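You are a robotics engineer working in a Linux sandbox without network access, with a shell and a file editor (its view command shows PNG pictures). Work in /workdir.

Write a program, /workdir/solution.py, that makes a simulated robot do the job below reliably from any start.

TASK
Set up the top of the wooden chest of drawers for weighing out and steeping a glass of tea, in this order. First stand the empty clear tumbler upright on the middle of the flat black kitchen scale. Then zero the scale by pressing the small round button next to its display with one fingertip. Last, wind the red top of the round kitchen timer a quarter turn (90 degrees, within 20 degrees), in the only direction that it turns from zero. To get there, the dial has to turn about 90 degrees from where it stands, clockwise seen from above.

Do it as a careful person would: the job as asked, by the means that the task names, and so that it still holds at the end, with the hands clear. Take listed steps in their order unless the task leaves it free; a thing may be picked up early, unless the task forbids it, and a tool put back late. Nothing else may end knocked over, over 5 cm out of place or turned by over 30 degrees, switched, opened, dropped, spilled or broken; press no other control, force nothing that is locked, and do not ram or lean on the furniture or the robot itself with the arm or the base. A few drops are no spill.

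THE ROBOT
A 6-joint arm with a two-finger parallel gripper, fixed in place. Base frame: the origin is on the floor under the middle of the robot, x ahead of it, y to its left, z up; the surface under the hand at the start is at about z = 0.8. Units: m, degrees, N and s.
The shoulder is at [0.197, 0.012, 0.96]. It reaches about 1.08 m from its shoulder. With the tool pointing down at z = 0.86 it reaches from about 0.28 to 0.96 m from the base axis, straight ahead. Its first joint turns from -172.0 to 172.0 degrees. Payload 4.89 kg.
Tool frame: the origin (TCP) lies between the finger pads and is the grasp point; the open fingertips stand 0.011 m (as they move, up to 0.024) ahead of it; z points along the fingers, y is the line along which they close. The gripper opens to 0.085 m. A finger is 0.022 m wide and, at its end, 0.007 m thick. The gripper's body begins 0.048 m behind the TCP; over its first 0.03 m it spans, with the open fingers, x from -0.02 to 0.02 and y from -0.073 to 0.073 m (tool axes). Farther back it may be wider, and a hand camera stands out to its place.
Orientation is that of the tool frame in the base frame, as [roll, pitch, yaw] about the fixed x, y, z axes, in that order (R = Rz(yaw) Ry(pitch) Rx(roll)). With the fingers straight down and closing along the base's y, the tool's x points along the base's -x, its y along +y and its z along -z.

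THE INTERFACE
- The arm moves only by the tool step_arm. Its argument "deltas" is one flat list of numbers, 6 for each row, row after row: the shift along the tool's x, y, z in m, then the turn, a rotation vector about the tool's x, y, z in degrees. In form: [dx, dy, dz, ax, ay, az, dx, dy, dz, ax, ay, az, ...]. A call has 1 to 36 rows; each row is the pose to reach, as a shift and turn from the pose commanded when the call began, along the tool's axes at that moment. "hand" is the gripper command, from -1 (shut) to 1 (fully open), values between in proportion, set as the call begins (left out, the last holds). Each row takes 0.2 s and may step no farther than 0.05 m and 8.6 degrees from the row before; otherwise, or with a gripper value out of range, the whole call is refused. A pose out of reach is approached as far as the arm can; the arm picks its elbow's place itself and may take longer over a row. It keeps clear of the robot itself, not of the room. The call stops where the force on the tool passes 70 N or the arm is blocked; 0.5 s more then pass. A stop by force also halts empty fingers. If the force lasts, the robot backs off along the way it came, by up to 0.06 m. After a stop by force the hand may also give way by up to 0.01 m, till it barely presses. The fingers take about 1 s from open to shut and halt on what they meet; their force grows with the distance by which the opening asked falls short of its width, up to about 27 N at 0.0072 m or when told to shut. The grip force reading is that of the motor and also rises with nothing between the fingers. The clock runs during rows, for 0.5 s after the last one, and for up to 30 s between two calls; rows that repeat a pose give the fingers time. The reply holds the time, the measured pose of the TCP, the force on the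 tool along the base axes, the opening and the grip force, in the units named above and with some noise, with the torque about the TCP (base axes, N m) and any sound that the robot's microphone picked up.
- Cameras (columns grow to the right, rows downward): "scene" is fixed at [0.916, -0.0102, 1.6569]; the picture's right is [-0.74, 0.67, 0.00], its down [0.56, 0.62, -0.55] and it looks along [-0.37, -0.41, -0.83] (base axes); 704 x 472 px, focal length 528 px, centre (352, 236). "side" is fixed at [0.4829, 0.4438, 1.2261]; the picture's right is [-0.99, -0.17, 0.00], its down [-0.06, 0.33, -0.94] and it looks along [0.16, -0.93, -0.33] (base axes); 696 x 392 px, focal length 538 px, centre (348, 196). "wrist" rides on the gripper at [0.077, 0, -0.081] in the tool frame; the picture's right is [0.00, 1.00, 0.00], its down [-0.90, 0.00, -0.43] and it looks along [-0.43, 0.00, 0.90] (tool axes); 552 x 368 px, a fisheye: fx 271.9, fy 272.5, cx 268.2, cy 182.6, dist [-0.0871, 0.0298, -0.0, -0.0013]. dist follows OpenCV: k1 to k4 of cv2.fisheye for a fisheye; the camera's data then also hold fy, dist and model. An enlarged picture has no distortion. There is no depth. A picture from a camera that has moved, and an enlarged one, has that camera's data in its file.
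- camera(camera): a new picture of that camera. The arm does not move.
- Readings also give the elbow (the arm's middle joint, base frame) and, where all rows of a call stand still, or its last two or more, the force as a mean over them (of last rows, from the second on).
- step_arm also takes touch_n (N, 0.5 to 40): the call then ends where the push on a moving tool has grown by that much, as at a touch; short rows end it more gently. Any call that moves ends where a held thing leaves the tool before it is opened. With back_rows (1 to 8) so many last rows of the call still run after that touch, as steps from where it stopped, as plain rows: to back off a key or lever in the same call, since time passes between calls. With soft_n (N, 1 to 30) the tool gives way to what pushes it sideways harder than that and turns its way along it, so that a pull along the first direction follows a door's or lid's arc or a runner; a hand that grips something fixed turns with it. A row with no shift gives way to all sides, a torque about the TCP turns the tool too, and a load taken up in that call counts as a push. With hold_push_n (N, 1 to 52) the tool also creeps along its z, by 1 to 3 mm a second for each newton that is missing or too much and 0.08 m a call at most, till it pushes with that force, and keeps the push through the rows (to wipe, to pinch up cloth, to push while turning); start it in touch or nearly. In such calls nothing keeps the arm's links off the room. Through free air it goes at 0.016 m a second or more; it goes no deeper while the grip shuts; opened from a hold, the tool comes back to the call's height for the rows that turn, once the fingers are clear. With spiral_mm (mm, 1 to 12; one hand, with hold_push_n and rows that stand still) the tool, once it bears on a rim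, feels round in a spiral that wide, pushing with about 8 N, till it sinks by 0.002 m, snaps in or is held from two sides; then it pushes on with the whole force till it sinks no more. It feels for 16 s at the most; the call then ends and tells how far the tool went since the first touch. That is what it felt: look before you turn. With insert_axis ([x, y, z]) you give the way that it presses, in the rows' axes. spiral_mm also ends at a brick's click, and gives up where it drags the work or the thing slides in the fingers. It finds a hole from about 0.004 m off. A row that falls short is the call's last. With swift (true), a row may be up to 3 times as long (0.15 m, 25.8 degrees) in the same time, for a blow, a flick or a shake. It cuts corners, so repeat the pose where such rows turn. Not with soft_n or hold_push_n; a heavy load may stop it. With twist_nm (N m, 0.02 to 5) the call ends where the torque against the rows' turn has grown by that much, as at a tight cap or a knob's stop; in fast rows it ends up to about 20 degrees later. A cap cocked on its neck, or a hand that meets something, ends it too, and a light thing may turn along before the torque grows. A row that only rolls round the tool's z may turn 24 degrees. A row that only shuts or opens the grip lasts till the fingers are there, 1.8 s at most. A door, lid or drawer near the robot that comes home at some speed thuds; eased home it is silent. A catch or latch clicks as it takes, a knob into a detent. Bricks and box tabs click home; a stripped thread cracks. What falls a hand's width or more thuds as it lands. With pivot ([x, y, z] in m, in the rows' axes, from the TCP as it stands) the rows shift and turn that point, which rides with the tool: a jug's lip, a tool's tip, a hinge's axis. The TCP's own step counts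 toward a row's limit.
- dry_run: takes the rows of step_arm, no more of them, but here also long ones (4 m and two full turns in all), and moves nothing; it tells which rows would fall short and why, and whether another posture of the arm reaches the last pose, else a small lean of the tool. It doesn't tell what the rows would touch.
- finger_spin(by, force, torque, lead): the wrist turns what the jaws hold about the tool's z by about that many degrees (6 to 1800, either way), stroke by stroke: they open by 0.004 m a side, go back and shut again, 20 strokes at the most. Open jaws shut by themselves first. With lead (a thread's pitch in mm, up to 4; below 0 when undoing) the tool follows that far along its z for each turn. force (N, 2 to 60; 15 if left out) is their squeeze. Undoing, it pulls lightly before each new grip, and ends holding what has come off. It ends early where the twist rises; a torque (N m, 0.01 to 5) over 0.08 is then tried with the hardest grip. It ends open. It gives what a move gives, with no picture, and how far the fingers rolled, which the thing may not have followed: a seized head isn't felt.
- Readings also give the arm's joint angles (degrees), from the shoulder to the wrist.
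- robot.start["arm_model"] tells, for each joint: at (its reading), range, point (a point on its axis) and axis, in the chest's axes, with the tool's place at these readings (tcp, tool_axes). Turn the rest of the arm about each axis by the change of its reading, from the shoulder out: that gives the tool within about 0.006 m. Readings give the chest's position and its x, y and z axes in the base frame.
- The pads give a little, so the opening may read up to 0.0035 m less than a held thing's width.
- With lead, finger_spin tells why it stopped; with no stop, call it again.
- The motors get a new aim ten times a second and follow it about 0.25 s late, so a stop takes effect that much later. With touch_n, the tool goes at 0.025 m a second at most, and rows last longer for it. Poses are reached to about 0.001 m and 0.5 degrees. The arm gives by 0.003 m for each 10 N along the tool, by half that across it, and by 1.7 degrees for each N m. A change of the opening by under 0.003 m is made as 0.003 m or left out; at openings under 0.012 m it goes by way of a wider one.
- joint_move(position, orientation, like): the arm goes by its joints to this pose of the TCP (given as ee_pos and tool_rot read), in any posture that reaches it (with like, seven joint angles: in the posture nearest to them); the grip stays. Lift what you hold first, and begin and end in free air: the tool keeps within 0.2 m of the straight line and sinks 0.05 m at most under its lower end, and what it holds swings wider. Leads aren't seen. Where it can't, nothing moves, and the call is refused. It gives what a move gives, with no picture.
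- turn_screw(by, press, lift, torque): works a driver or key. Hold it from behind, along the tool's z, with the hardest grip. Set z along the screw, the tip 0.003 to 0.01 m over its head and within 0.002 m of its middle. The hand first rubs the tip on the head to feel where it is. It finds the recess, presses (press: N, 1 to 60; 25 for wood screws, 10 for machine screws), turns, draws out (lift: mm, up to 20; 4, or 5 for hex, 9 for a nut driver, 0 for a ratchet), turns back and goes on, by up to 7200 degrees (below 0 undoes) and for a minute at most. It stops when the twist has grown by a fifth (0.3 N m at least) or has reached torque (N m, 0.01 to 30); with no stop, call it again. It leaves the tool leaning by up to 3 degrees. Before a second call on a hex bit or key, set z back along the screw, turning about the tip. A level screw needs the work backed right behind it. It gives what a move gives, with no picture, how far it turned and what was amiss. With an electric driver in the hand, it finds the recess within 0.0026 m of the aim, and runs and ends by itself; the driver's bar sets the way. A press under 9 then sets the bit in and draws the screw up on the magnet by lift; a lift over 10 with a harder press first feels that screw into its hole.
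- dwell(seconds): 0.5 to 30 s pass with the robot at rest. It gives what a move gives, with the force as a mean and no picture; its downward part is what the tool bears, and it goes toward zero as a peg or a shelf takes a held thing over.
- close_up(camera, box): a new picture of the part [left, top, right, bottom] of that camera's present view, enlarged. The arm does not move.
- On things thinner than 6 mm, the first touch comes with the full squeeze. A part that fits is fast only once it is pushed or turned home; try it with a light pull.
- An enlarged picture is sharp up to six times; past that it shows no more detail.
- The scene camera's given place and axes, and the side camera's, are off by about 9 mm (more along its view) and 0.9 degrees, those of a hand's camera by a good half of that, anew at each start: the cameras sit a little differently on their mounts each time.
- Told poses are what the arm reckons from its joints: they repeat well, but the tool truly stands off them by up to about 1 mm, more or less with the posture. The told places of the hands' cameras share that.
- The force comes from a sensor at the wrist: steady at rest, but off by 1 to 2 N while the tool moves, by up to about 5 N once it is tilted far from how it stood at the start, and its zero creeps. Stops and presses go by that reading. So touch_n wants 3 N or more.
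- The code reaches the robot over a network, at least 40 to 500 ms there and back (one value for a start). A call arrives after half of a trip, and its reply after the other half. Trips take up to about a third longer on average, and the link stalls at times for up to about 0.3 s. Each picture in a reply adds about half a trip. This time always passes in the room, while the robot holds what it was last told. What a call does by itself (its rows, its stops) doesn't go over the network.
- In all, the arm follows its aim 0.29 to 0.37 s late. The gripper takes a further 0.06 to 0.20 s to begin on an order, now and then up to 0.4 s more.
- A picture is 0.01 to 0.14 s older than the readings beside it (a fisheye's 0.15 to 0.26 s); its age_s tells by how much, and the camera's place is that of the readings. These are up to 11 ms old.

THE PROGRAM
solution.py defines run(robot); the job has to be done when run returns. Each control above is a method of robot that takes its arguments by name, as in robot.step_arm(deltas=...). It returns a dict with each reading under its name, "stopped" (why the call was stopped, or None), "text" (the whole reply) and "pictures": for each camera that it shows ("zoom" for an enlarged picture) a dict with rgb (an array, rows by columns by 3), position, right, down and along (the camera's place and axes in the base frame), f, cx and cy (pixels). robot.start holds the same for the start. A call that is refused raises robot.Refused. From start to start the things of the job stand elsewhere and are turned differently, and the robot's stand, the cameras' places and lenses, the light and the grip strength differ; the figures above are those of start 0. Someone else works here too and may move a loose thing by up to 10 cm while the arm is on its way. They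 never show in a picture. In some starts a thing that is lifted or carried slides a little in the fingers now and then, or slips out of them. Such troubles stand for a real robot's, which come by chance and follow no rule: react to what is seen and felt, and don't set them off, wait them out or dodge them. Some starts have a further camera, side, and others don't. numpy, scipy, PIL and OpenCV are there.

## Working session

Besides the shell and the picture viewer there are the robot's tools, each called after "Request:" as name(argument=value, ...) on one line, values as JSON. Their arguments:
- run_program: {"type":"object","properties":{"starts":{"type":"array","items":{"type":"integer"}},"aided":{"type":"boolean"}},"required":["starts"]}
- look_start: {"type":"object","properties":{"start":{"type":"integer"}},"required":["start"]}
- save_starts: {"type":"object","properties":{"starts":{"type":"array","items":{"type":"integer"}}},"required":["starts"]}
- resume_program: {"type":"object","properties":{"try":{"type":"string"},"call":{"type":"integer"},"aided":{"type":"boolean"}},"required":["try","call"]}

Start 0 reads:
time_s: 0.0
ee_pos: [0.2416, -0.5172, 1.0452]
tool_rot: [-180.0, 0.0, -180.0]
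contact_force: [0.0, 0.0, 0.0]
ft_torque: [0.0, 0.0, 0.0]
width: 0.0853
finger_force: 0.2
joint angles: [-84.8, 6.9, 0.0, 97.1, 104.0, 90.0, -84.8]
elbow: [0.0719, -0.0501, 1.3819]
chest position: [-0.0, -0.0001, 0.9599]
chest axes: [[1.0, 0.0, 0.0], [0.0, 1.0, 0.0], [0.0, 0.0, 1.0]]
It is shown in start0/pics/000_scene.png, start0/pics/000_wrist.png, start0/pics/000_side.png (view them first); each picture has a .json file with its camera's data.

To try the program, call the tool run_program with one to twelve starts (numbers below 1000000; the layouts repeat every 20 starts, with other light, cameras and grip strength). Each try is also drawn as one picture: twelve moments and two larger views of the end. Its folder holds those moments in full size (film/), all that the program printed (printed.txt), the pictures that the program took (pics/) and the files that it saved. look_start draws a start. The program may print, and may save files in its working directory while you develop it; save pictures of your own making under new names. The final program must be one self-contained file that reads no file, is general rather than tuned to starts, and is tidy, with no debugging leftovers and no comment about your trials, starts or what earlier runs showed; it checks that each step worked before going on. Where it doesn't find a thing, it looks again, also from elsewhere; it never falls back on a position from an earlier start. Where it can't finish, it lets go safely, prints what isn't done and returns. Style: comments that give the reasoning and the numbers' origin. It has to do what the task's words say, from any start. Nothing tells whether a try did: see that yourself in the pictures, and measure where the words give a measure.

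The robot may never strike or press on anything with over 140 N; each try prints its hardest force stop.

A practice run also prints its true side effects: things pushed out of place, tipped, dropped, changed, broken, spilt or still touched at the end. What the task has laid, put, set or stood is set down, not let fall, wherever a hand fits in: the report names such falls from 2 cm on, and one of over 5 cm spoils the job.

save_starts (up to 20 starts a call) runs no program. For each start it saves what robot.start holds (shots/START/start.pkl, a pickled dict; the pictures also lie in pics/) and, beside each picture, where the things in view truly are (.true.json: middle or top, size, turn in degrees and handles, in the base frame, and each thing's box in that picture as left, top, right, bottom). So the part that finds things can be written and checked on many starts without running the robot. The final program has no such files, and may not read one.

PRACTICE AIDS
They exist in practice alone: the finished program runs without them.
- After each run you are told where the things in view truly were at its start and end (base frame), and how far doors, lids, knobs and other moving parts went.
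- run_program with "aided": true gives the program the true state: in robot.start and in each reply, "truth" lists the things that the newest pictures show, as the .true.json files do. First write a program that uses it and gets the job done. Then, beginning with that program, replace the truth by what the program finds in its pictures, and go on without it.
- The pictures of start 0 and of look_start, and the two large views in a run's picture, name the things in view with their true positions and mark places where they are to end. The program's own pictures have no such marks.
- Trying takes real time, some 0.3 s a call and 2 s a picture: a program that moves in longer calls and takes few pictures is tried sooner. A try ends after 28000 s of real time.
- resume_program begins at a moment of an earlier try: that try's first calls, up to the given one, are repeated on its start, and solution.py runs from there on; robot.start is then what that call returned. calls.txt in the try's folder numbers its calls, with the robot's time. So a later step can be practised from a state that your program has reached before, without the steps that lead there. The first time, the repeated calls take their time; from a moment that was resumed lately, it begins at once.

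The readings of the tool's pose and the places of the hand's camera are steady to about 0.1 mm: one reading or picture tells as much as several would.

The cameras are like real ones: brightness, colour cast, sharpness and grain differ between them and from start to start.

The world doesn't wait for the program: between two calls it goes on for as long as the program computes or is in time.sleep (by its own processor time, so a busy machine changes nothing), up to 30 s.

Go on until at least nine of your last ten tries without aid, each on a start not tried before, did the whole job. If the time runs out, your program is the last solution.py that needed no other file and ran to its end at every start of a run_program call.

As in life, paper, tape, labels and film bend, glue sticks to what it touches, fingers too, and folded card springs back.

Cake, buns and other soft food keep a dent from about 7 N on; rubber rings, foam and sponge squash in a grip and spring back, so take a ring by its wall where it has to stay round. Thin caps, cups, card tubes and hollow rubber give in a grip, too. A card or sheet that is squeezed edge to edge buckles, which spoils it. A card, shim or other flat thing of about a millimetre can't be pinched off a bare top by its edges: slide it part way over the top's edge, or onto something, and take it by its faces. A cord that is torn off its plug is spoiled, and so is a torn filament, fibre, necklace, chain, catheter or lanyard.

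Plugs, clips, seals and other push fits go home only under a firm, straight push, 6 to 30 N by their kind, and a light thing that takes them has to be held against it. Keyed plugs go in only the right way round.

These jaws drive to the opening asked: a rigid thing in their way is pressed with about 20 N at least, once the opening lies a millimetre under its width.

```bash
cd /workdir; ls -laR . | head -50; cat start0/pics/*.json; nproc; free -g; python3 -c "import numpy, scipy, cv2, PIL; print(numpy.__version__, scipy.__version__, cv2.__version__, PIL.__version__)"; python3 --version; pip list 2>/dev/null
```

```text
.:
total 16
drwxr-xr-x  4 agent agent 4096 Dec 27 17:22 .
drwxr-xr-x 22 root  root  4096 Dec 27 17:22 ..
drwxr-xr-x  2 agent agent 4096 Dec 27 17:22 pics
drwxr-xr-x  3 agent agent 4096 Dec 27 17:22 start0

./pics:
total 8
drwxr-xr-x 2 agent agent 4096 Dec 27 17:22 .
drwxr-xr-x 4 agent agent 4096 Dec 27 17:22 ..

./start0:
total 12
drwxr-xr-x 3 agent agent 4096 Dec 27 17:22 .
drwxr-xr-x 4 agent agent 4096 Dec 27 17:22 ..
drwxr-xr-x 2 agent agent 4096 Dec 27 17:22 pics

./start0/pics:
total 1060
drwxr-xr-x 2 agent agent   4096 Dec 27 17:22 .
drwxr-xr-x 3 agent agent   4096 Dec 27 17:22 ..
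-rw-r--r-- 1 agent agent    195 Jan  1  1970 000_scene.json
-rw-r--r-- 1 agent agent 477552 Jan  1  1970 000_scene.png
-rw-r--r-- 1 agent agent    197 Jan  1  1970 000_side.json
-rw-r--r-- 1 agent agent 325648 Jan  1  1970 000_side.png
-rw-r--r-- 1 agent agent    266 Jan  1  1970 000_wrist.json
-rw-r--r-- 1 agent agent 255525 Jan  1  1970 000_wrist.png
{"position": [0.916, -0.0102, 1.6569], "right": [-0.7423, 0.67, 0.0], "down": [0.558, 0.6182, -0.5536], "along": [-0.3709, -0.4109, -0.8328], "f": 527.7, "cx": 352.0, "cy": 236.0, "age_s": 0.115}{"position": [0.4829, 0.4438, 1.2261], "right": [-0.9862, -0.1658, 0.0], "down": [-0.0555, 0.33, -0.9423], "along": [0.1563, -0.9293, -0.3347], "f": 538.5, "cx": 348.0, "cy": 196.0, "age_s": 0.121}{"position": [0.165, -0.5182, 1.1267], "right": [0.0, 1.0, -0.0004], "down": [0.9024, 0.0002, 0.431], "along": [0.431, -0.0004, -0.9024], "f": 271.9, "cx": 268.2, "cy": 182.6, "fy": 272.5, "dist": [-0.0871, 0.0298, -0.0, -0.0013], "model": "fisheye", "age_s": 0.215}2
               total        used        free      shared  buff/cache   available
Mem:               3           0           3           0           0           3
Swap:              0           0           0
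2.3.5 1.16.1 4.12.0 12.3.0
Python 3.13.15
```

View /workdir/start0/pics/000_scene.png

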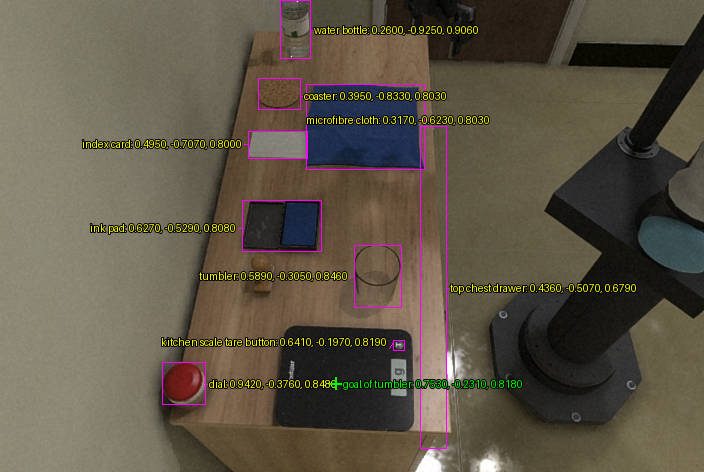

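View /workdir/start0/pics/000_wrist.png

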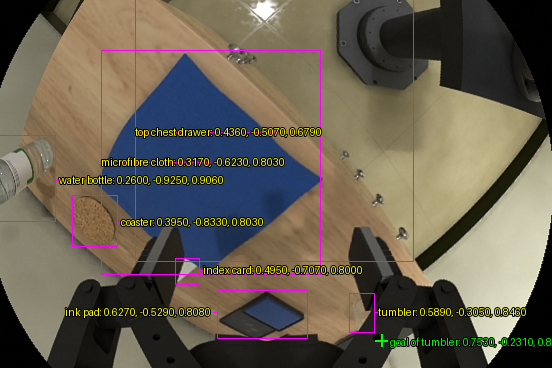

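View /workdir/start0/pics/000_side.png

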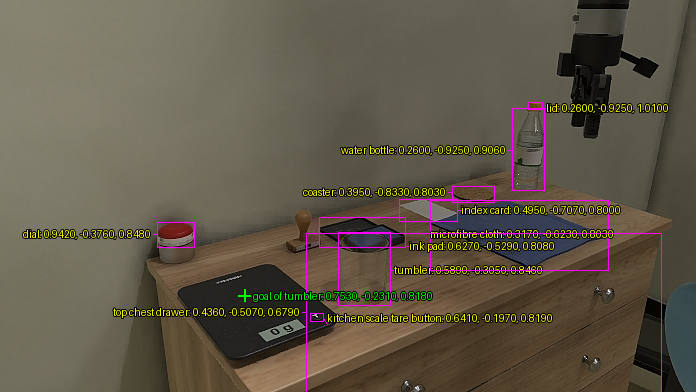

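Request:
save_starts(starts=[0,1,2,3,4,5,6,7,8,9,10,11,12,13,14,15,16,17,18,19])

```text
shots/0: start.pkl, pics/000_scene.true.json, pics/000_wrist.true.json, pics/000_side.true.json
shots/1: start.pkl, pics/000_scene.true.json, pics/000_wrist.true.json, pics/000_side.true.json
shots/2: start.pkl, pics/000_scene.true.json, pics/000_wrist.true.json, pics/000_side.true.json
shots/3: start.pkl, pics/000_scene.true.json, pics/000_wrist.true.json, pics/000_side.true.json
shots/4: start.pkl, pics/000_scene.true.json, pics/000_wrist.true.json, pics/000_side.true.json
shots/5: start.pkl, pics/000_scene.true.json, pics/000_wrist.true.json, pics/000_side.true.json
shots/6: start.pkl, pics/000_scene.true.json, pics/000_wrist.true.json, pics/000_side.true.json
shots/7: start.pkl, pics/000_scene.true.json, pics/000_wrist.true.json, pics/000_side.true.json
shots/8: start.pkl, pics/000_scene.true.json, pics/000_wrist.true.json, pics/000_side.true.json
shots/9: start.pkl, pics/000_scene.true.json, pics/000_wrist.true.json, pics/000_side.true.json
shots/10: start.pkl, pics/000_scene.true.json, pics/000_wrist.true.json, pics/000_side.true.json
shots/11: start.pkl, pics/000_scene.true.json, pics/000_wrist.true.json, pics/000_side.true.json
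shots/12: start.pkl, pics/000_scene.true.json, pics/000_wrist.true.json, pics/000_side.true.json
shots/13: start.pkl, pics/000_scene.true.json, pics/000_wrist.true.json, pics/000_side.true.json
shots/14: start.pkl, pics/000_scene.true.json, pics/000_wrist.true.json, pics/000_side.true.json
shots/15: start.pkl, pics/000_scene.true.json, pics/000_wrist.true.json, pics/000_side.true.json
shots/16: start.pkl, pics/000_scene.true.json, pics/000_wrist.true.json, pics/000_side.true.json
shots/17: start.pkl, pics/000_scene.true.json, pics/000_wrist.true.json, pics/000_side.true.json
shots/18: start.pkl, pics/000_scene.true.json, pics/000_wrist.true.json, pics/000_side.true.json
shots/19: start.pkl, pics/000_scene.true.json, pics/000_wrist.true.json, pics/000_side.true.json
```

```bash
cd /workdir; ls -la shots/0 shots/0/pics; cat shots/0/pics/000_scene.true.json; echo; python3 -c "
import pickle
d=pickle.load(open('shots/0/start.pkl','rb'))
for k,v in d.items():
    if k=='pictures':
        for c,p in v.items(): print(c,{a:(b.shape if a=='rgb' else b) for a,b in p.items()})
    else: print(k,repr(v))
"
```

```text
shots/0:
total 2384
drwxr-xr-x  3 agent agent    4096 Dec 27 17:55 .
drwxr-xr-x 22 agent agent    4096 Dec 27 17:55 ..
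drwxr-xr-x  2 agent agent    4096 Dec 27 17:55 pics
-rw-r--r--  1 agent agent 2427924 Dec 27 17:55 start.pkl

shots/0/pics:
total 1076
drwxr-xr-x 2 agent agent   4096 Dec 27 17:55 .
drwxr-xr-x 3 agent agent   4096 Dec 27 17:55 ..
-rw-r--r-- 1 agent agent    195 Jan  1  1970 000_scene.json
-rw-r--r-- 1 agent agent 491039 Jan  1  1970 000_scene.png
-rw-r--r-- 1 agent agent   2099 Jan  1  1970 000_scene.true.json
-rw-r--r-- 1 agent agent    197 Jan  1  1970 000_side.json
-rw-r--r-- 1 agent agent 316990 Jan  1  1970 000_side.png
-rw-r--r-- 1 agent agent   2133 Jan  1  1970 000_side.true.json
-rw-r--r-- 1 agent agent    266 Jan  1  1970 000_wrist.json
-rw-r--r-- 1 agent agent 255122 Jan  1  1970 000_wrist.png
-rw-r--r-- 1 agent agent   2042 Jan  1  1970 000_wrist.true.json
{"time_s": 0.0, "things": [{"name": "tumbler", "centre": [0.589, -0.305, 0.846], "size": [0.08, 0.078, 0.092], "yaw": -71.0, "tilt": 0, "foot_top_z": [0.8, 0.892], "box": [354, 245, 401, 307]}, {"name": "kitchen scale pan", "top": [0.753, -0.231, 0.818], "size": [0.146, 0.14], "yaw": -135.0}, {"name": "kitchen scale tare button", "centre": [0.641, -0.197, 0.819], "handles": [[0.641, -0.197, 0.821]], "moves": "slides", "axis": [0.0, 0.0, -1.0], "now": -0.0, "shut_open": [0.0, 0.002], "box": [393, 340, 404, 350]}, {"name": "dial", "centre": [0.942, -0.376, 0.848], "moves": "turns", "axis": [0.0, 0.0, -1.0], "pivot": [0.942, -0.376, 0.839], "now": 0.0, "shut_open": [0.0, 355.0], "box": [162, 362, 205, 404]}, {"name": "microfibre cloth", "centre": [0.317, -0.623, 0.803], "corners": [[0.492, -0.617, 0.804], [0.313, -0.44, 0.803], [0.139, -0.62, 0.803], [0.319, -0.797, 0.803]], "top_z": 0.806, "own_corners": [[0.313, -0.44, 0.803], [0.139, -0.62, 0.803], [0.319, -0.797, 0.803], [0.492, -0.617, 0.804]], "lies_open":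 1.0, "box": [306, 84, 424, 169]}, {"name": "index card", "centre": [0.495, -0.707, 0.8], "size": [0.127, 0.076, 0.0], "yaw": -45.0, "tilt": 0, "foot_top_z": [0.8, 0.8], "box": [248, 131, 307, 158]}, {"name": "lid", "centre": [0.26, -0.925, 1.01], "size": [0.032, 0.032, 0.013], "yaw": -45.0, "tilt": 0, "foot_top_z": [1.003, 1.016]}, {"name": "top chest drawer", "centre": [0.436, -0.507, 0.679], "handles": [[0.494, -0.207, 0.698], [0.136, -0.565, 0.698]], "moves": "slides", "axis": [-0.71, 0.71, 0.0], "now": 0.0, "shut_open": [0.0, 0.343], "box": [420, 126, 446, 448]}, {"name": "coaster", "centre": [0.395, -0.833, 0.803], "size": [0.1, 0.1, 0.006], "yaw": -45.0, "tilt": 0, "foot_top_z": [0.8, 0.806], "box": [258, 78, 300, 109]}, {"name": "water bottle", "centre": [0.26, -0.925, 0.906], "size": [0.064, 0.064, 0.213], "yaw": -45.0, "tilt": 0, "foot_top_z": [0.8, 1.013], "box": [280, 0, 310, 58]}, {"name": "ink pad", "centre": [0.627, -0.529, 0.808], "size": [0.11, 0.144, 0.016], "yaw": -135.0, "tilt": 0, "foot_top_z": [0.8, 0.816], "box": [242, 200, 321, 251]}]}
stopped None
text 'time_s: 0.0\nee_pos: [0.2416, -0.5172, 1.0452]\ntool_rot: [-180.0, 0.0, -180.0]\ncontact_force: [0.0, 0.0, 0.0]\nft_torque: [0.0, 0.0, 0.0]\nwidth: 0.0853\nfinger_force: 0.2\njoint angles: [-84.8, 6.9, 0.0, 97.1, 104.0, 90.0, -84.8]\nelbow: [0.0719, -0.0501, 1.3819]\nchest position: [-0.0, -0.0001, 0.9599]\nchest axes: [[1.0, 0.0, 0.0], [0.0, 1.0, 0.0], [0.0, 0.0, 1.0]]'
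time_s 0.0
ee_pos [0.2416, -0.5172, 1.0452]
tool_rot [-180.0, 0.0, -180.0]
contact_force [0.0, 0.0, 0.0]
ft_torque [0.0, 0.0, 0.0]
width 0.0853
finger_force 0.2
joint angles [-84.8, 6.9, 0.0, 97.1, 104.0, 90.0, -84.8]
elbow [0.0719, -0.0501, 1.3819]
chest position [-0.0, -0.0001, 0.9599]
chest axes [[1.0, 0.0, 0.0], [0.0, 1.0, 0.0], [0.0, 0.0, 1.0]]
scene {'position': array([ 0.916 , -0.0102,  1.6569]), 'right': array([-0.7423,  0.67  ,  0.    ]), 'down': array([ 0.558 ,  0.6182, -0.5536]), 'along': array([-0.3709, -0.4109, -0.8328]), 'f': 527.7, 'cx': 352.0, 'cy': 236.0, 'age_s': 0.115, 'rgb': (472, 704, 3)}
wrist {'position': array([ 0.165 , -0.5182,  1.1267]), 'right': array([ 0.e+00,  1.e+00, -4.e-04]), 'down': array([9.024e-01, 2.000e-04, 4.310e-01]), 'along': array([ 4.310e-01, -4.000e-04, -9.024e-01]), 'f': 271.9, 'cx': 268.2, 'cy': 182.6, 'fy': 272.5, 'dist': array([-0.0871,  0.0298, -0.    , -0.0013]), 'model': 'fisheye', 'age_s': 0.215, 'rgb': (368, 552, 3)}
side {'position': array([0.4829, 0.4438, 1.2261]), 'right': array([-0.9862, -0.1658,  0.    ]), 'down': array([-0.0555,  0.33  , -0.9423]), 'along': array([ 0.1563, -0.9293, -0.3347]), 'f': 538.5, 'cx': 348.0, 'cy': 196.0, 'age_s': 0.121, 'rgb': (392, 696, 3)}
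arm_model {'at': [-84.83, 6.9, 0.0, 97.09, 104.02, 89.98, -84.83], 'range': [[-170.0, 170.0], [-95.0, 112.0], [0.0, 0.0], [2.0, 164.0], [-66.0, 273.0], [-170.0, 170.0], [-175.0, 175.0]], 'point': [[0.06, 0.0, 0.0], [0.1974, 0.0124, 0.0], [0.1974, 0.0124, 0.0], [0.0716, -0.0502, 0.4219], [0.1058, -0.429, 0.3272], [0.2323, -0.4176, 0.3272], [0.2414, -0.5172, 0.2272]], 'axis': [[0.0, 0.0, 1.0], [0.9959, 0.0901, 0.0], [0.0, 0.0, 0.0], [0.9959, 0.0901, 0.0], [-0.9959, -0.0901, 0.0], [-0.0901, 0.9959, -0.0005], [0.0005, -0.0005, -1.0]], 'slides': [False, False, False, False, False, False, False], 'tcp': [0.2415, -0.5173, 0.0852], 'tool_axes': [[-1.0, 0.0001, -0.0005], [0.0001, 1.0, -0.0005], [0.0005, -0.0005, -1.0]]}
```

```bash
cd /workdir; cat > summ.py <<'E'
import pickle, json, numpy as np
from PIL import Image, ImageDraw
for s in range(20):
    d=pickle.load(open(f'shots/{s}/start.pkl','rb'))
    th={}
    for c in ['scene','wrist','side']:
        try:
            for t in json.load(open(f'shots/{s}/pics/000_{c}.true.json'))['things']: th.setdefault(t['name'],t)
        except FileNotFoundError: pass
    print('---',s,d['ee_pos'],d['tool_rot'],d['joint angles'],d['chest position'], list(d['pictures']))
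    for c,p in d['pictures'].items():
        if c!='wrist': print('   ',c,p['position'],p['along'],p['f'],p['rgb'].shape)
    for n,t in th.items():
        if n in('tumbler','kitchen scale pan','kitchen scale tare button','dial'):
            print('   ',n,{k:v for k,v in t.items() if k not in('name','box','moves','tilt')})
    print('   others',[(n,t.get('centre'),t.get('foot_top_z',[0,0])[1]) for n,t in th.items() if n not in('tumbler','kitchen scale pan','kitchen scale tare button','dial')])
for c in ['scene','side','wrist']:
  for part in range(2):
    ims=[Image.fromarray(pickle.load(open(f'shots/{s}/start.pkl','rb'))['pictures'][c]['rgb']) for s in range(part*10,part*10+10)]
    W,H=704,472
    M=Image.new('RGB',(W*3,H*4))
    for i,im in enumerate(ims):
        M.paste(im,((i%3)*W,(i//3)*H)); ImageDraw.Draw(M).text(((i%3)*W+5,(i//3)*H+5),str(part*10+i),fill='yellow')
    M.save(f'pics/m_{c}_{part}.png')
E
python3 summ.py
```

```text
--- 0 [0.2416, -0.5172, 1.0452] [-180.0, 0.0, -180.0] [-84.8, 6.9, 0.0, 97.1, 104.0, 90.0, -84.8] [-0.0, -0.0001, 0.9599] ['scene', 'wrist', 'side']
    scene [ 0.916  -0.0102  1.6569] [-0.3709 -0.4109 -0.8328] 527.7 (472, 704, 3)
    side [0.4829 0.4438 1.2261] [ 0.1563 -0.9293 -0.3347] 538.5 (392, 696, 3)
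    tumbler {'centre': [0.589, -0.305, 0.846], 'size': [0.08, 0.078, 0.092], 'yaw': -71.0, 'foot_top_z': [0.8, 0.892]}
    kitchen scale pan {'top': [0.753, -0.231, 0.818], 'size': [0.146, 0.14], 'yaw': -135.0}
    kitchen scale tare button {'centre': [0.641, -0.197, 0.819], 'handles': [[0.641, -0.197, 0.821]], 'axis': [0.0, 0.0, -1.0], 'now': -0.0, 'shut_open': [0.0, 0.002]}
    dial {'centre': [0.942, -0.376, 0.848], 'axis': [0.0, 0.0, -1.0], 'pivot': [0.942, -0.376, 0.839], 'now': 0.0, 'shut_open': [0.0, 355.0]}
   others [('microfibre cloth', [0.317, -0.623, 0.803], 0), ('index card', [0.495, -0.707, 0.8], 0.8), ('lid', [0.26, -0.925, 1.01], 1.016), ('top chest drawer', [0.436, -0.507, 0.679], 0), ('coaster', [0.395, -0.833, 0.803], 0.806), ('water bottle', [0.26, -0.925, 0.906], 1.013), ('ink pad', [0.627, -0.529, 0.808], 0.816)]
--- 1 [0.4766, -0.3698, 1.1172] [-180.0, 0.0, -180.0] [-55.5, 6.7, 0.0, 86.7, 93.3, 90.0, -55.5] [0.0, 0.0, 0.9601] ['scene', 'wrist', 'side']
    scene [0.8262 0.3172 1.3755] [-0.3587 -0.7795 -0.5135] 648.4 (472, 704, 3)
    side [-0.0998 -0.6783  1.2502] [ 0.742   0.5646 -0.3615] 538.5 (392, 696, 3)
    tumbler {'centre': [0.433, -0.362, 0.846], 'size': [0.08, 0.078, 0.092], 'yaw': -127.0, 'foot_top_z': [0.8, 0.892]}
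    kitchen scale pan {'top': [0.627, -0.286, 0.818], 'size': [0.146, 0.14], 'yaw': -135.0}
    kitchen scale tare button {'centre': [0.515, -0.252, 0.819], 'handles': [[0.515, -0.252, 0.821]], 'axis': [0.0, 0.0, -1.0], 'now': -0.0, 'shut_open': [0.0, 0.002]}
    dial {'centre': [0.827, -0.318, 0.848], 'axis': [0.0, 0.0, -1.0], 'pivot': [0.827, -0.318, 0.839], 'now': 0.0, 'shut_open': [0.0, 355.0]}
   others [('rubber stamp', [0.601, -0.514, 0.839], 0.878), ('kitchen scale', [0.615, -0.273, 0.809], 0.818), ('ink pad', [0.501, -0.584, 0.808], 0.816)]
--- 2 [0.5717, -0.1637, 1.0552] [180.0, 0.0, 180.0] [-32.2, 5.1, 0.0, 97.6, 102.7, 90.0, -32.2] [0.0001, -0.0001, 0.9599] ['scene', 'wrist', 'side']
    scene [ 0.0821 -0.7639  1.4114] [ 0.5702  0.5822 -0.5796] 640.2 (472, 704, 3)
    side [0.8161 0.3839 1.1128] [-0.339  -0.9172 -0.2094] 538.5 (392, 696, 3)
    tumbler {'centre': [0.446, -0.475, 0.846], 'size': [0.08, 0.078, 0.092], 'yaw': -1.0, 'foot_top_z': [0.8, 0.892]}
    kitchen scale pan {'top': [0.727, -0.26, 0.818], 'size': [0.146, 0.14], 'yaw': -135.0}
    kitchen scale tare button {'centre': [0.615, -0.225, 0.819], 'handles': [[0.615, -0.225, 0.821]], 'axis': [0.0, 0.0, -1.0], 'now': -0.0, 'shut_open': [0.0, 0.002]}
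    dial {'centre': [0.813, -0.417, 0.848], 'axis': [0.0, 0.0, -1.0], 'pivot': [0.813, -0.417, 0.839], 'now': 0.0, 'shut_open': [0.0, 355.0]}
   others [('kitchen scale', [0.714, -0.247, 0.809], 0.818), ('rubber stamp', [0.7, -0.488, 0.839], 0.878), ('kitchen timer', [0.813, -0.417, 0.817], 0.834)]
--- 3 [0.3867, -0.382, 1.0582] [-180.0, 0.0, -179.9] [-64.9, 0.2, 0.0, 102.3, 102.5, 90.0, -65.0] [0.0, 0.0, 0.9601] ['scene', 'wrist', 'side']
    scene [0.6679 0.2912 1.4475] [-0.1247 -0.7581 -0.6402] 648.4 (472, 704, 3)
    side [-0.0549 -0.6333  1.1977] [ 0.8065  0.5104 -0.2986] 538.5 (392, 696, 3)
    tumbler {'centre': [0.547, -0.311, 0.846], 'size': [0.08, 0.078, 0.092], 'yaw': 49.0, 'foot_top_z': [0.8, 0.892]}
    kitchen scale pan {'top': [0.717, -0.25, 0.818], 'size': [0.146, 0.14], 'yaw': -135.0}
    kitchen scale tare button {'centre': [0.605, -0.215, 0.819], 'handles': [[0.605, -0.215, 0.821]], 'axis': [0.0, 0.0, -1.0], 'now': -0.0, 'shut_open': [0.0, 0.002]}
    dial {'centre': [0.843, -0.394, 0.848], 'axis': [0.0, 0.0, -1.0], 'pivot': [0.843, -0.394, 0.839], 'now': 0.0, 'shut_open': [0.0, 355.0]}
   others [('microfibre cloth', [0.282, -0.588, 0.803], 0), ('ink pad', [0.591, -0.548, 0.808], 0.816), ('top chest drawer', [0.401, -0.471, 0.679], 0), ('rubber stamp', [0.69, -0.478, 0.839], 0.878), ('index card', [0.46, -0.672, 0.8], 0.8), ('kitchen scale', [0.704, -0.237, 0.809], 0.818)]
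--- 4 [0.2903, -0.3936, 1.0256] [180.0, 0.0, 180.0] [-76.8, -5.2, 0.0, 112.4, 107.2, 90.0, -76.8] [0.0001, -0.0, 0.9601] ['scene', 'wrist', 'side']
    scene [0.4738 0.3835 1.4612] [-0.0356 -0.7598 -0.6491] 648.4 (472, 704, 3)
    side [ 0.1599 -0.8722  1.2027] [ 0.4074  0.8704 -0.2765] 538.5 (392, 696, 3)
    tumbler {'centre': [0.422, -0.242, 0.846], 'size': [0.08, 0.078, 0.092], 'yaw': -40.0, 'foot_top_z': [0.8, 0.892]}
    kitchen scale pan {'top': [0.652, -0.114, 0.818], 'size': [0.146, 0.14], 'yaw': -135.0}
    kitchen scale tare button {'centre': [0.54, -0.08, 0.819], 'handles': [[0.54, -0.08, 0.821]], 'axis': [0.0, 0.0, -1.0], 'now': -0.0, 'shut_open': [0.0, 0.002]}
    dial {'centre': [0.731, -0.354, 0.848], 'axis': [0.0, 0.0, -1.0], 'pivot': [0.731, -0.354, 0.839], 'now': 0.0, 'shut_open': [0.0, 355.0]}
   others [('microfibre cloth', [0.282, -0.517, 0.803], 0), ('ink pad', [0.526, -0.413, 0.808], 0.816), ('index card', [0.46, -0.601, 0.8], 0.8), ('top chest drawer', [0.401, -0.401, 0.679], 0), ('rubber stamp', [0.625, -0.342, 0.839], 0.878), ('coaster', [0.359, -0.727, 0.803], 0.806)]
--- 5 [0.5556, 0.1064, 1.1092] [180.0, 0.0, -180.0] [-3.2, -0.2, 0.0, 95.2, 94.9, 90.0, -3.3] [0.0001, 0.0001, 0.9601] ['scene', 'wrist', 'side']
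    scene [1.1883 0.1657 1.7873] [-0.5993 -0.2868 -0.7474] 648.4 (472, 704, 3)
    side [0.2223 0.4535 1.2296] [ 0.3728 -0.8672 -0.3302] 538.5 (392, 696, 3)
    tumbler {'centre': [0.488, -0.246, 0.846], 'size': [0.08, 0.078, 0.092], 'yaw': 106.0, 'foot_top_z': [0.8, 0.892]}
    kitchen scale pan {'top': [0.648, -0.181, 0.818], 'size': [0.146, 0.14], 'yaw': -135.0}
    kitchen scale tare button {'centre': [0.535, -0.146, 0.819], 'handles': [[0.535, -0.146, 0.821]], 'axis': [0.0, 0.0, -1.0], 'now': -0.0, 'shut_open': [0.0, 0.002]}
    dial {'centre': [0.771, -0.274, 0.848], 'axis': [0.0, 0.0, -1.0], 'pivot': [0.771, -0.274, 0.839], 'now': 0.0, 'shut_open': [0.0, 355.0]}
   others [('kitchen scale', [0.635, -0.168, 0.809], 0.818)]
--- 6 [0.5241, 0.2141, 1.0719] [-180.0, 0.0, 180.0] [9.6, 1.0, 0.0, 99.4, 100.4, 90.0, 9.6] [-0.0001, 0.0, 0.9599] ['scene', 'wrist', 'side']
    scene [0.8539 0.4026 1.4813] [-0.3995 -0.6854 -0.6088] 648.4 (472, 704, 3)
    side [ 0.0474 -0.7914  1.1344] [ 0.6067  0.7645 -0.2179] 538.5 (392, 696, 3)
    tumbler {'centre': [0.503, -0.351, 0.846], 'size': [0.08, 0.078, 0.092], 'yaw': -63.0, 'foot_top_z': [0.8, 0.892]}
    kitchen scale pan {'top': [0.749, -0.211, 0.818], 'size': [0.146, 0.14], 'yaw': -135.0}
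    kitchen scale tare button {'centre': [0.636, -0.177, 0.819], 'handles': [[0.636, -0.177, 0.821]], 'axis': [0.0, 0.0, -1.0], 'now': -0.0, 'shut_open': [0.0, 0.002]}
    dial {'centre': [0.662, -0.342, 0.848], 'axis': [0.0, 0.0, -1.0], 'pivot': [0.662, -0.342, 0.839], 'now': 0.0, 'shut_open': [0.0, 355.0]}
   others []
--- 7 [0.439, -0.4085, 1.0266] [-179.9, 0.1, -180.0] [-61.1, 8.7, 0.0, 97.8, 106.7, 90.0, -61.2] [-0.0, 0.0001, 0.9602] ['scene', 'wrist', 'side']
    scene [0.9043 0.2666 1.5068] [-0.3546 -0.6295 -0.6914] 617.6 (472, 704, 3)
    side [ 0.0672 -0.84    1.2041] [ 0.5938  0.763  -0.2554] 538.5 (392, 696, 3)
    tumbler {'centre': [0.512, -0.201, 0.846], 'size': [0.08, 0.078, 0.092], 'yaw': -134.0, 'foot_top_z': [0.8, 0.892]}
    kitchen scale pan {'top': [0.714, -0.2, 0.818], 'size': [0.146, 0.14], 'yaw': -135.0}
    kitchen scale tare button {'centre': [0.601, -0.165, 0.819], 'handles': [[0.601, -0.165, 0.821]], 'axis': [0.0, 0.0, -1.0], 'now': -0.0, 'shut_open': [0.0, 0.002]}
    dial {'centre': [0.912, -0.336, 0.848], 'axis': [0.0, 0.0, -1.0], 'pivot': [0.912, -0.336, 0.839], 'now': 0.0, 'shut_open': [0.0, 355.0]}
   others [('ink pad', [0.588, -0.498, 0.808], 0.816), ('rubber stamp', [0.687, -0.428, 0.839], 0.878), ('microfibre cloth', [0.282, -0.588, 0.803], 0), ('index card', [0.46, -0.672, 0.8], 0.8), ('top chest drawer', [0.401, -0.471, 0.679], 0), ('kitchen scale', [0.701, -0.187, 0.809], 0.818)]
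--- 8 [0.4909, -0.1558, 1.0785] [-180.0, 0.0, -180.0] [-36.9, -6.6, 0.0, 105.7, 99.1, 90.0, -36.9] [0.0, -0.0001, 0.9599] ['scene', 'wrist', 'side']
    scene [1.0512 0.1194 1.5008] [-0.5434 -0.4693 -0.696 ] 602.5 (472, 704, 3)
    side [ 0.0079 -0.7652  1.269 ] [ 0.6154  0.6945 -0.3726] 538.5 (392, 696, 3)
    tumbler {'centre': [0.427, -0.307, 0.846], 'size': [0.08, 0.078, 0.092], 'yaw': -164.0, 'foot_top_z': [0.8, 0.892]}
    kitchen scale pan {'top': [0.754, -0.216, 0.818], 'size': [0.146, 0.14], 'yaw': -135.0}
    kitchen scale tare button {'centre': [0.641, -0.181, 0.819], 'handles': [[0.641, -0.181, 0.821]], 'axis': [0.0, 0.0, -1.0], 'now': -0.0, 'shut_open': [0.0, 0.002]}
    dial {'centre': [0.845, -0.338, 0.848], 'axis': [0.0, 0.0, -1.0], 'pivot': [0.845, -0.338, 0.839], 'now': 0.0, 'shut_open': [0.0, 355.0]}
   others [('kitchen scale', [0.741, -0.203, 0.809], 0.818), ('rubber stamp', [0.727, -0.444, 0.839], 0.878)]
--- 9 [0.5558, 0.0708, 1.1137] [-179.9, 0.0, -179.9] [-7.4, -1.1, 0.0, 95.4, 94.2, 90.1, -7.5] [-0.0002, -0.0001, 0.9601] ['scene', 'wrist', 'side']
    scene [ 0.0723 -0.7795  1.3916] [ 0.4737  0.7157 -0.5132] 648.4 (472, 704, 3)
    side [0.768  0.5179 1.1381] [-0.2977 -0.9275 -0.2262] 538.5 (392, 696, 3)
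    tumbler {'centre': [0.378, -0.327, 0.846], 'size': [0.08, 0.078, 0.092], 'yaw': 178.0, 'foot_top_z': [0.8, 0.892]}
    kitchen scale pan {'top': [0.631, -0.164, 0.818], 'size': [0.146, 0.14], 'yaw': -135.0}
    kitchen scale tare button {'centre': [0.518, -0.129, 0.819], 'handles': [[0.518, -0.129, 0.821]], 'axis': [0.0, 0.0, -1.0], 'now': -0.0, 'shut_open': [0.0, 0.002]}
    dial {'centre': [0.837, -0.269, 0.848], 'axis': [0.0, 0.0, -1.0], 'pivot': [0.837, -0.269, 0.839], 'now': 0.0, 'shut_open': [0.0, 355.0]}
   others [('kitchen scale', [0.618, -0.151, 0.809], 0.818)]
--- 10 [0.5329, -0.1763, 1.1195] [-179.9, 0.1, 180.0] [-35.9, -0.8, 0.0, 94.2, 93.6, 90.0, -35.8] [0.0, 0.0001, 0.96] ['scene', 'wrist', 'side']
    scene [0.9742 0.1224 1.4969] [-0.5459 -0.433  -0.7173] 648.4 (472, 704, 3)
    side [0.3104 0.4998 1.1974] [ 0.2258 -0.9257 -0.3035] 538.5 (392, 696, 3)
    tumbler {'centre': [0.517, -0.288, 0.846], 'size': [0.08, 0.078, 0.092], 'yaw': 117.0, 'foot_top_z': [0.8, 0.892]}
    kitchen scale pan {'top': [0.621, -0.154, 0.818], 'size': [0.146, 0.14], 'yaw': -135.0}
    kitchen scale tare button {'centre': [0.508, -0.119, 0.819], 'handles': [[0.508, -0.119, 0.821]], 'axis': [0.0, 0.0, -1.0], 'now': -0.0, 'shut_open': [0.0, 0.002]}
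    dial {'centre': [0.752, -0.391, 0.848], 'axis': [0.0, 0.0, -1.0], 'pivot': [0.752, -0.391, 0.839], 'now': 0.0, 'shut_open': [0.0, 355.0]}
   others [('kitchen scale', [0.608, -0.141, 0.809], 0.818), ('rubber stamp', [0.594, -0.382, 0.839], 0.878), ('ink pad', [0.495, -0.452, 0.808], 0.816), ('kitchen timer', [0.752, -0.391, 0.817], 0.834)]
--- 11 [0.3198, -0.4084, 1.0998] [-180.0, 0.0, -179.9] [-73.6, -3.3, 0.0, 99.5, 96.2, 90.0, -73.7] [-0.0001, 0.0002, 0.96] ['scene', 'wrist', 'side']
    scene [ 1.0708 -0.0975  1.6083] [-0.562  -0.2221 -0.7968] 504.2 (472, 704, 3)
    side [0.4695 0.4864 1.2719] [ 0.1065 -0.9195 -0.3783] 538.5 (392, 696, 3)
    tumbler {'centre': [0.479, -0.367, 0.846], 'size': [0.08, 0.078, 0.092], 'yaw': 165.0, 'foot_top_z': [0.8, 0.892]}
    kitchen scale pan {'top': [0.677, -0.21, 0.818], 'size': [0.146, 0.14], 'yaw': -135.0}
    kitchen scale tare button {'centre': [0.565, -0.176, 0.819], 'handles': [[0.565, -0.176, 0.821]], 'axis': [0.0, 0.0, -1.0], 'now': -0.0, 'shut_open': [0.0, 0.002]}
    dial {'centre': [0.931, -0.353, 0.848], 'axis': [0.0, 0.0, -1.0], 'pivot': [0.931, -0.353, 0.839], 'now': 0.0, 'shut_open': [0.0, 355.0]}
   others [('microfibre cloth', [0.317, -0.623, 0.803], 0), ('ink pad', [0.552, -0.509, 0.808], 0.816), ('rubber stamp', [0.651, -0.438, 0.839], 0.878), ('top chest drawer', [0.436, -0.507, 0.679], 0)]
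--- 12 [0.574, -0.0063, 1.1118] [-180.0, 0.1, -179.9] [-15.9, 0.7, 0.0, 93.8, 94.6, 90.0, -15.9] [0.0001, 0.0, 0.96] ['scene', 'wrist', 'side']
    scene [ 0.404  -0.6489  1.5217] [ 0.2273  0.6617 -0.7144] 648.4 (472, 704, 3)
    side [1.0113 0.3642 1.2141] [-0.5684 -0.7342 -0.3714] 538.5 (392, 696, 3)
    tumbler {'centre': [0.524, -0.223, 0.846], 'size': [0.08, 0.078, 0.092], 'yaw': 36.0, 'foot_top_z': [0.8, 0.892]}
    kitchen scale pan {'top': [0.694, -0.149, 0.818], 'size': [0.146, 0.14], 'yaw': -135.0}
    kitchen scale tare button {'centre': [0.581, -0.114, 0.819], 'handles': [[0.581, -0.114, 0.821]], 'axis': [0.0, 0.0, -1.0], 'now': -0.0, 'shut_open': [0.0, 0.002]}
    dial {'centre': [0.808, -0.308, 0.848], 'axis': [0.0, 0.0, -1.0], 'pivot': [0.808, -0.308, 0.839], 'now': 0.0, 'shut_open': [0.0, 355.0]}
   others [('kitchen scale', [0.681, -0.136, 0.809], 0.818)]
--- 13 [0.491, -0.3194, 1.0579] [-180.0, 0.0, -180.0] [-51.0, 4.9, 0.0, 97.4, 102.3, 90.0, -51.0] [-0.0001, -0.0, 0.9601] ['scene', 'wrist', 'side']
    scene [0.885  0.0832 1.5347] [-0.5264 -0.3624 -0.7691] 648.4 (472, 704, 3)
    side [-0.1027 -0.6295  1.1696] [ 0.7477  0.6143 -0.252 ] 538.5 (392, 696, 3)
    tumbler {'centre': [0.489, -0.301, 0.846], 'size': [0.08, 0.078, 0.092], 'yaw': 141.0, 'foot_top_z': [0.8, 0.892]}
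    kitchen scale pan {'top': [0.559, -0.163, 0.818], 'size': [0.146, 0.14], 'yaw': -135.0}
    kitchen scale tare button {'centre': [0.446, -0.128, 0.819], 'handles': [[0.446, -0.128, 0.821]], 'axis': [0.0, 0.0, -1.0], 'now': -0.0, 'shut_open': [0.0, 0.002]}
    dial {'centre': [0.617, -0.409, 0.848], 'axis': [0.0, 0.0, -1.0], 'pivot': [0.617, -0.409, 0.839], 'now': 0.0, 'shut_open': [0.0, 355.0]}
   others [('rubber stamp', [0.532, -0.39, 0.839], 0.878), ('kitchen timer', [0.617, -0.409, 0.817], 0.834), ('ink pad', [0.433, -0.461, 0.808], 0.816), ('kitchen scale', [0.546, -0.15, 0.809], 0.818), ('top chest drawer', [0.33, -0.471, 0.679], 0), ('index card', [0.389, -0.672, 0.8], 0.8)]
--- 14 [0.5287, 0.0174, 1.0831] [180.0, 0.1, -179.9] [-14.5, -5.2, 0.0, 103.7, 98.6, 90.0, -14.6] [0.0, 0.0, 0.9599] ['scene', 'wrist', 'side']
    scene [-0.2507 -0.6811  1.6884] [ 0.6835  0.3843 -0.6205] 648.4 (472, 704, 3)
    side [1.1437 0.1293 1.2669] [-0.7371 -0.5106 -0.4428] 535.7 (392, 696, 3)
    tumbler {'centre': [0.441, -0.38, 0.846], 'size': [0.08, 0.078, 0.092], 'yaw': -43.0, 'foot_top_z': [0.8, 0.892]}
    kitchen scale pan {'top': [0.715, -0.248, 0.818], 'size': [0.146, 0.14], 'yaw': -135.0}
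    kitchen scale tare button {'centre': [0.603, -0.213, 0.819], 'handles': [[0.603, -0.213, 0.821]], 'axis': [0.0, 0.0, -1.0], 'now': -0.0, 'shut_open': [0.0, 0.002]}
    dial {'centre': [0.871, -0.331, 0.848], 'axis': [0.0, 0.0, -1.0], 'pivot': [0.871, -0.331, 0.839], 'now': 0.0, 'shut_open': [0.0, 355.0]}
   others [('kitchen scale', [0.702, -0.235, 0.809], 0.818)]
--- 15 [0.4126, -0.1621, 1.0882] [-179.9, 0.0, -179.9] [-44.9, -17.3, 0.0, 112.5, 95.2, 90.0, -44.9] [0.0, -0.0001, 0.9601] ['scene', 'wrist', 'side']
    scene [ 0.0327 -0.7394  1.5132] [ 0.5016  0.5535 -0.6649] 648.4 (472, 704, 3)
    side [0.2552 0.4558 1.2315] [ 0.2408 -0.9156 -0.322 ] 538.5 (392, 696, 3)
    tumbler {'centre': [0.376, -0.456, 0.846], 'size': [0.08, 0.078, 0.092], 'yaw': 44.0, 'foot_top_z': [0.8, 0.892]}
    kitchen scale pan {'top': [0.633, -0.237, 0.818], 'size': [0.146, 0.14], 'yaw': -135.0}
    kitchen scale tare button {'centre': [0.521, -0.202, 0.819], 'handles': [[0.521, -0.202, 0.821]], 'axis': [0.0, 0.0, -1.0], 'now': -0.0, 'shut_open': [0.0, 0.002]}
    dial {'centre': [0.808, -0.297, 0.848], 'axis': [0.0, 0.0, -1.0], 'pivot': [0.808, -0.297, 0.839], 'now': 0.0, 'shut_open': [0.0, 355.0]}
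   others [('kitchen scale', [0.62, -0.224, 0.809], 0.818), ('rubber stamp', [0.606, -0.464, 0.839], 0.878)]
--- 16 [0.3077, -0.4066, 1.0549] [179.9, 0.0, 180.0] [-75.0, -3.4, 0.0, 106.2, 102.8, 90.0, -75.0] [-0.0001, -0.0001, 0.9602] ['scene', 'wrist', 'side']
    scene [0.9659 0.1266 1.4797] [-0.5509 -0.4809 -0.682 ] 569.6 (472, 704, 3)
    side [0.3469 0.4311 1.2999] [ 0.1753 -0.9015 -0.3957] 538.5 (392, 696, 3)
    tumbler {'centre': [0.422, -0.462, 0.846], 'size': [0.08, 0.078, 0.092], 'yaw': 9.0, 'foot_top_z': [0.8, 0.892]}
    kitchen scale pan {'top': [0.722, -0.255, 0.818], 'size': [0.146, 0.14], 'yaw': -135.0}
    kitchen scale tare button {'centre': [0.61, -0.22, 0.819], 'handles': [[0.61, -0.22, 0.821]], 'axis': [0.0, 0.0, -1.0], 'now': -0.0, 'shut_open': [0.0, 0.002]}
    dial {'centre': [0.669, -0.397, 0.848], 'axis': [0.0, 0.0, -1.0], 'pivot': [0.669, -0.397, 0.839], 'now': 0.0, 'shut_open': [0.0, 355.0]}
   others [('microfibre cloth', [0.282, -0.588, 0.803], 0), ('top chest drawer', [0.401, -0.471, 0.679], 0), ('ink pad', [0.596, -0.553, 0.808], 0.816), ('index card', [0.46, -0.672, 0.8], 0.8), ('kitchen timer', [0.669, -0.397, 0.817], 0.834)]
--- 17 [0.5256, 0.099, 1.0945] [180.0, 0.0, -179.9] [-4.4, -4.4, 0.0, 101.3, 96.9, 90.0, -4.4] [-0.0, -0.0001, 0.9601] ['scene', 'wrist', 'side']
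    scene [1.0422 0.1034 1.5349] [-0.5601 -0.3721 -0.7401] 628.1 (472, 704, 3)
    side [0.6031 0.5351 1.2016] [-0.0192 -0.9544 -0.2978] 538.5 (392, 696, 3)
    tumbler {'centre': [0.535, -0.258, 0.846], 'size': [0.08, 0.078, 0.092], 'yaw': 98.0, 'foot_top_z': [0.8, 0.892]}
    kitchen scale pan {'top': [0.718, -0.181, 0.818], 'size': [0.146, 0.14], 'yaw': -135.0}
    kitchen scale tare button {'centre': [0.606, -0.146, 0.819], 'handles': [[0.606, -0.146, 0.821]], 'axis': [0.0, 0.0, -1.0], 'now': -0.0, 'shut_open': [0.0, 0.002]}
    dial {'centre': [0.908, -0.284, 0.848], 'axis': [0.0, 0.0, -1.0], 'pivot': [0.908, -0.284, 0.839], 'now': 0.0, 'shut_open': [0.0, 355.0]}
   others [('kitchen scale', [0.706, -0.168, 0.809], 0.818)]
--- 18 [0.5146, -0.3574, 1.048] [-180.0, 0.0, -180.0] [-51.6, 10.9, 0.0, 91.9, 102.8, 90.0, -51.6] [-0.0001, -0.0, 0.9599] ['scene', 'wrist', 'side']
    scene [0.7788 0.3219 1.4257] [-0.3762 -0.6752 -0.6345] 648.4 (472, 704, 3)
    side [-0.0268 -0.6217  1.2258] [ 0.6848  0.6452 -0.3387] 538.5 (392, 696, 3)
    tumbler {'centre': [0.49, -0.276, 0.846], 'size': [0.08, 0.078, 0.092], 'yaw': 63.0, 'foot_top_z': [0.8, 0.892]}
    kitchen scale pan {'top': [0.626, -0.16, 0.818], 'size': [0.146, 0.14], 'yaw': -135.0}
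    kitchen scale tare button {'centre': [0.514, -0.125, 0.819], 'handles': [[0.514, -0.125, 0.821]], 'axis': [0.0, 0.0, -1.0], 'now': -0.0, 'shut_open': [0.0, 0.002]}
    dial {'centre': [0.725, -0.301, 0.848], 'axis': [0.0, 0.0, -1.0], 'pivot': [0.725, -0.301, 0.839], 'now': 0.0, 'shut_open': [0.0, 355.0]}
   others [('rubber stamp', [0.6, -0.387, 0.839], 0.878), ('ink pad', [0.5, -0.458, 0.808], 0.816), ('kitchen timer', [0.725, -0.301, 0.817], 0.834), ('kitchen scale', [0.614, -0.147, 0.809], 0.818), ('top chest drawer', [0.401, -0.471, 0.679], 0), ('index card', [0.46, -0.672, 0.8], 0.8), ('microfibre cloth', [0.282, -0.588, 0.803], 0)]
--- 19 [0.5959, 0.2066, 1.0561] [-180.0, 0.0, 180.0] [7.6, 10.2, 0.0, 91.6, 101.7, 90.0, 7.6] [0.0001, -0.0001, 0.9598] ['scene', 'wrist', 'side']
    scene [ 0.0898 -0.5632  1.5883] [ 0.4969  0.447  -0.7439] 616.3 (472, 704, 3)
    side [-0.5061 -0.6472  1.3221] [ 0.8565  0.4124 -0.3104] 538.5 (392, 696, 3)
    tumbler {'centre': [0.382, -0.337, 0.846], 'size': [0.08, 0.078, 0.092], 'yaw': 142.0, 'foot_top_z': [0.8, 0.892]}
    kitchen scale pan {'top': [0.718, -0.18, 0.818], 'size': [0.146, 0.14], 'yaw': -135.0}
    kitchen scale tare button {'centre': [0.605, -0.146, 0.819], 'handles': [[0.605, -0.146, 0.821]], 'axis': [0.0, 0.0, -1.0], 'now': -0.0, 'shut_open': [0.0, 0.002]}
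    dial {'centre': [0.757, -0.339, 0.848], 'axis': [0.0, 0.0, -1.0], 'pivot': [0.757, -0.339, 0.839], 'now': 0.0, 'shut_open': [0.0, 355.0]}
   others []
```

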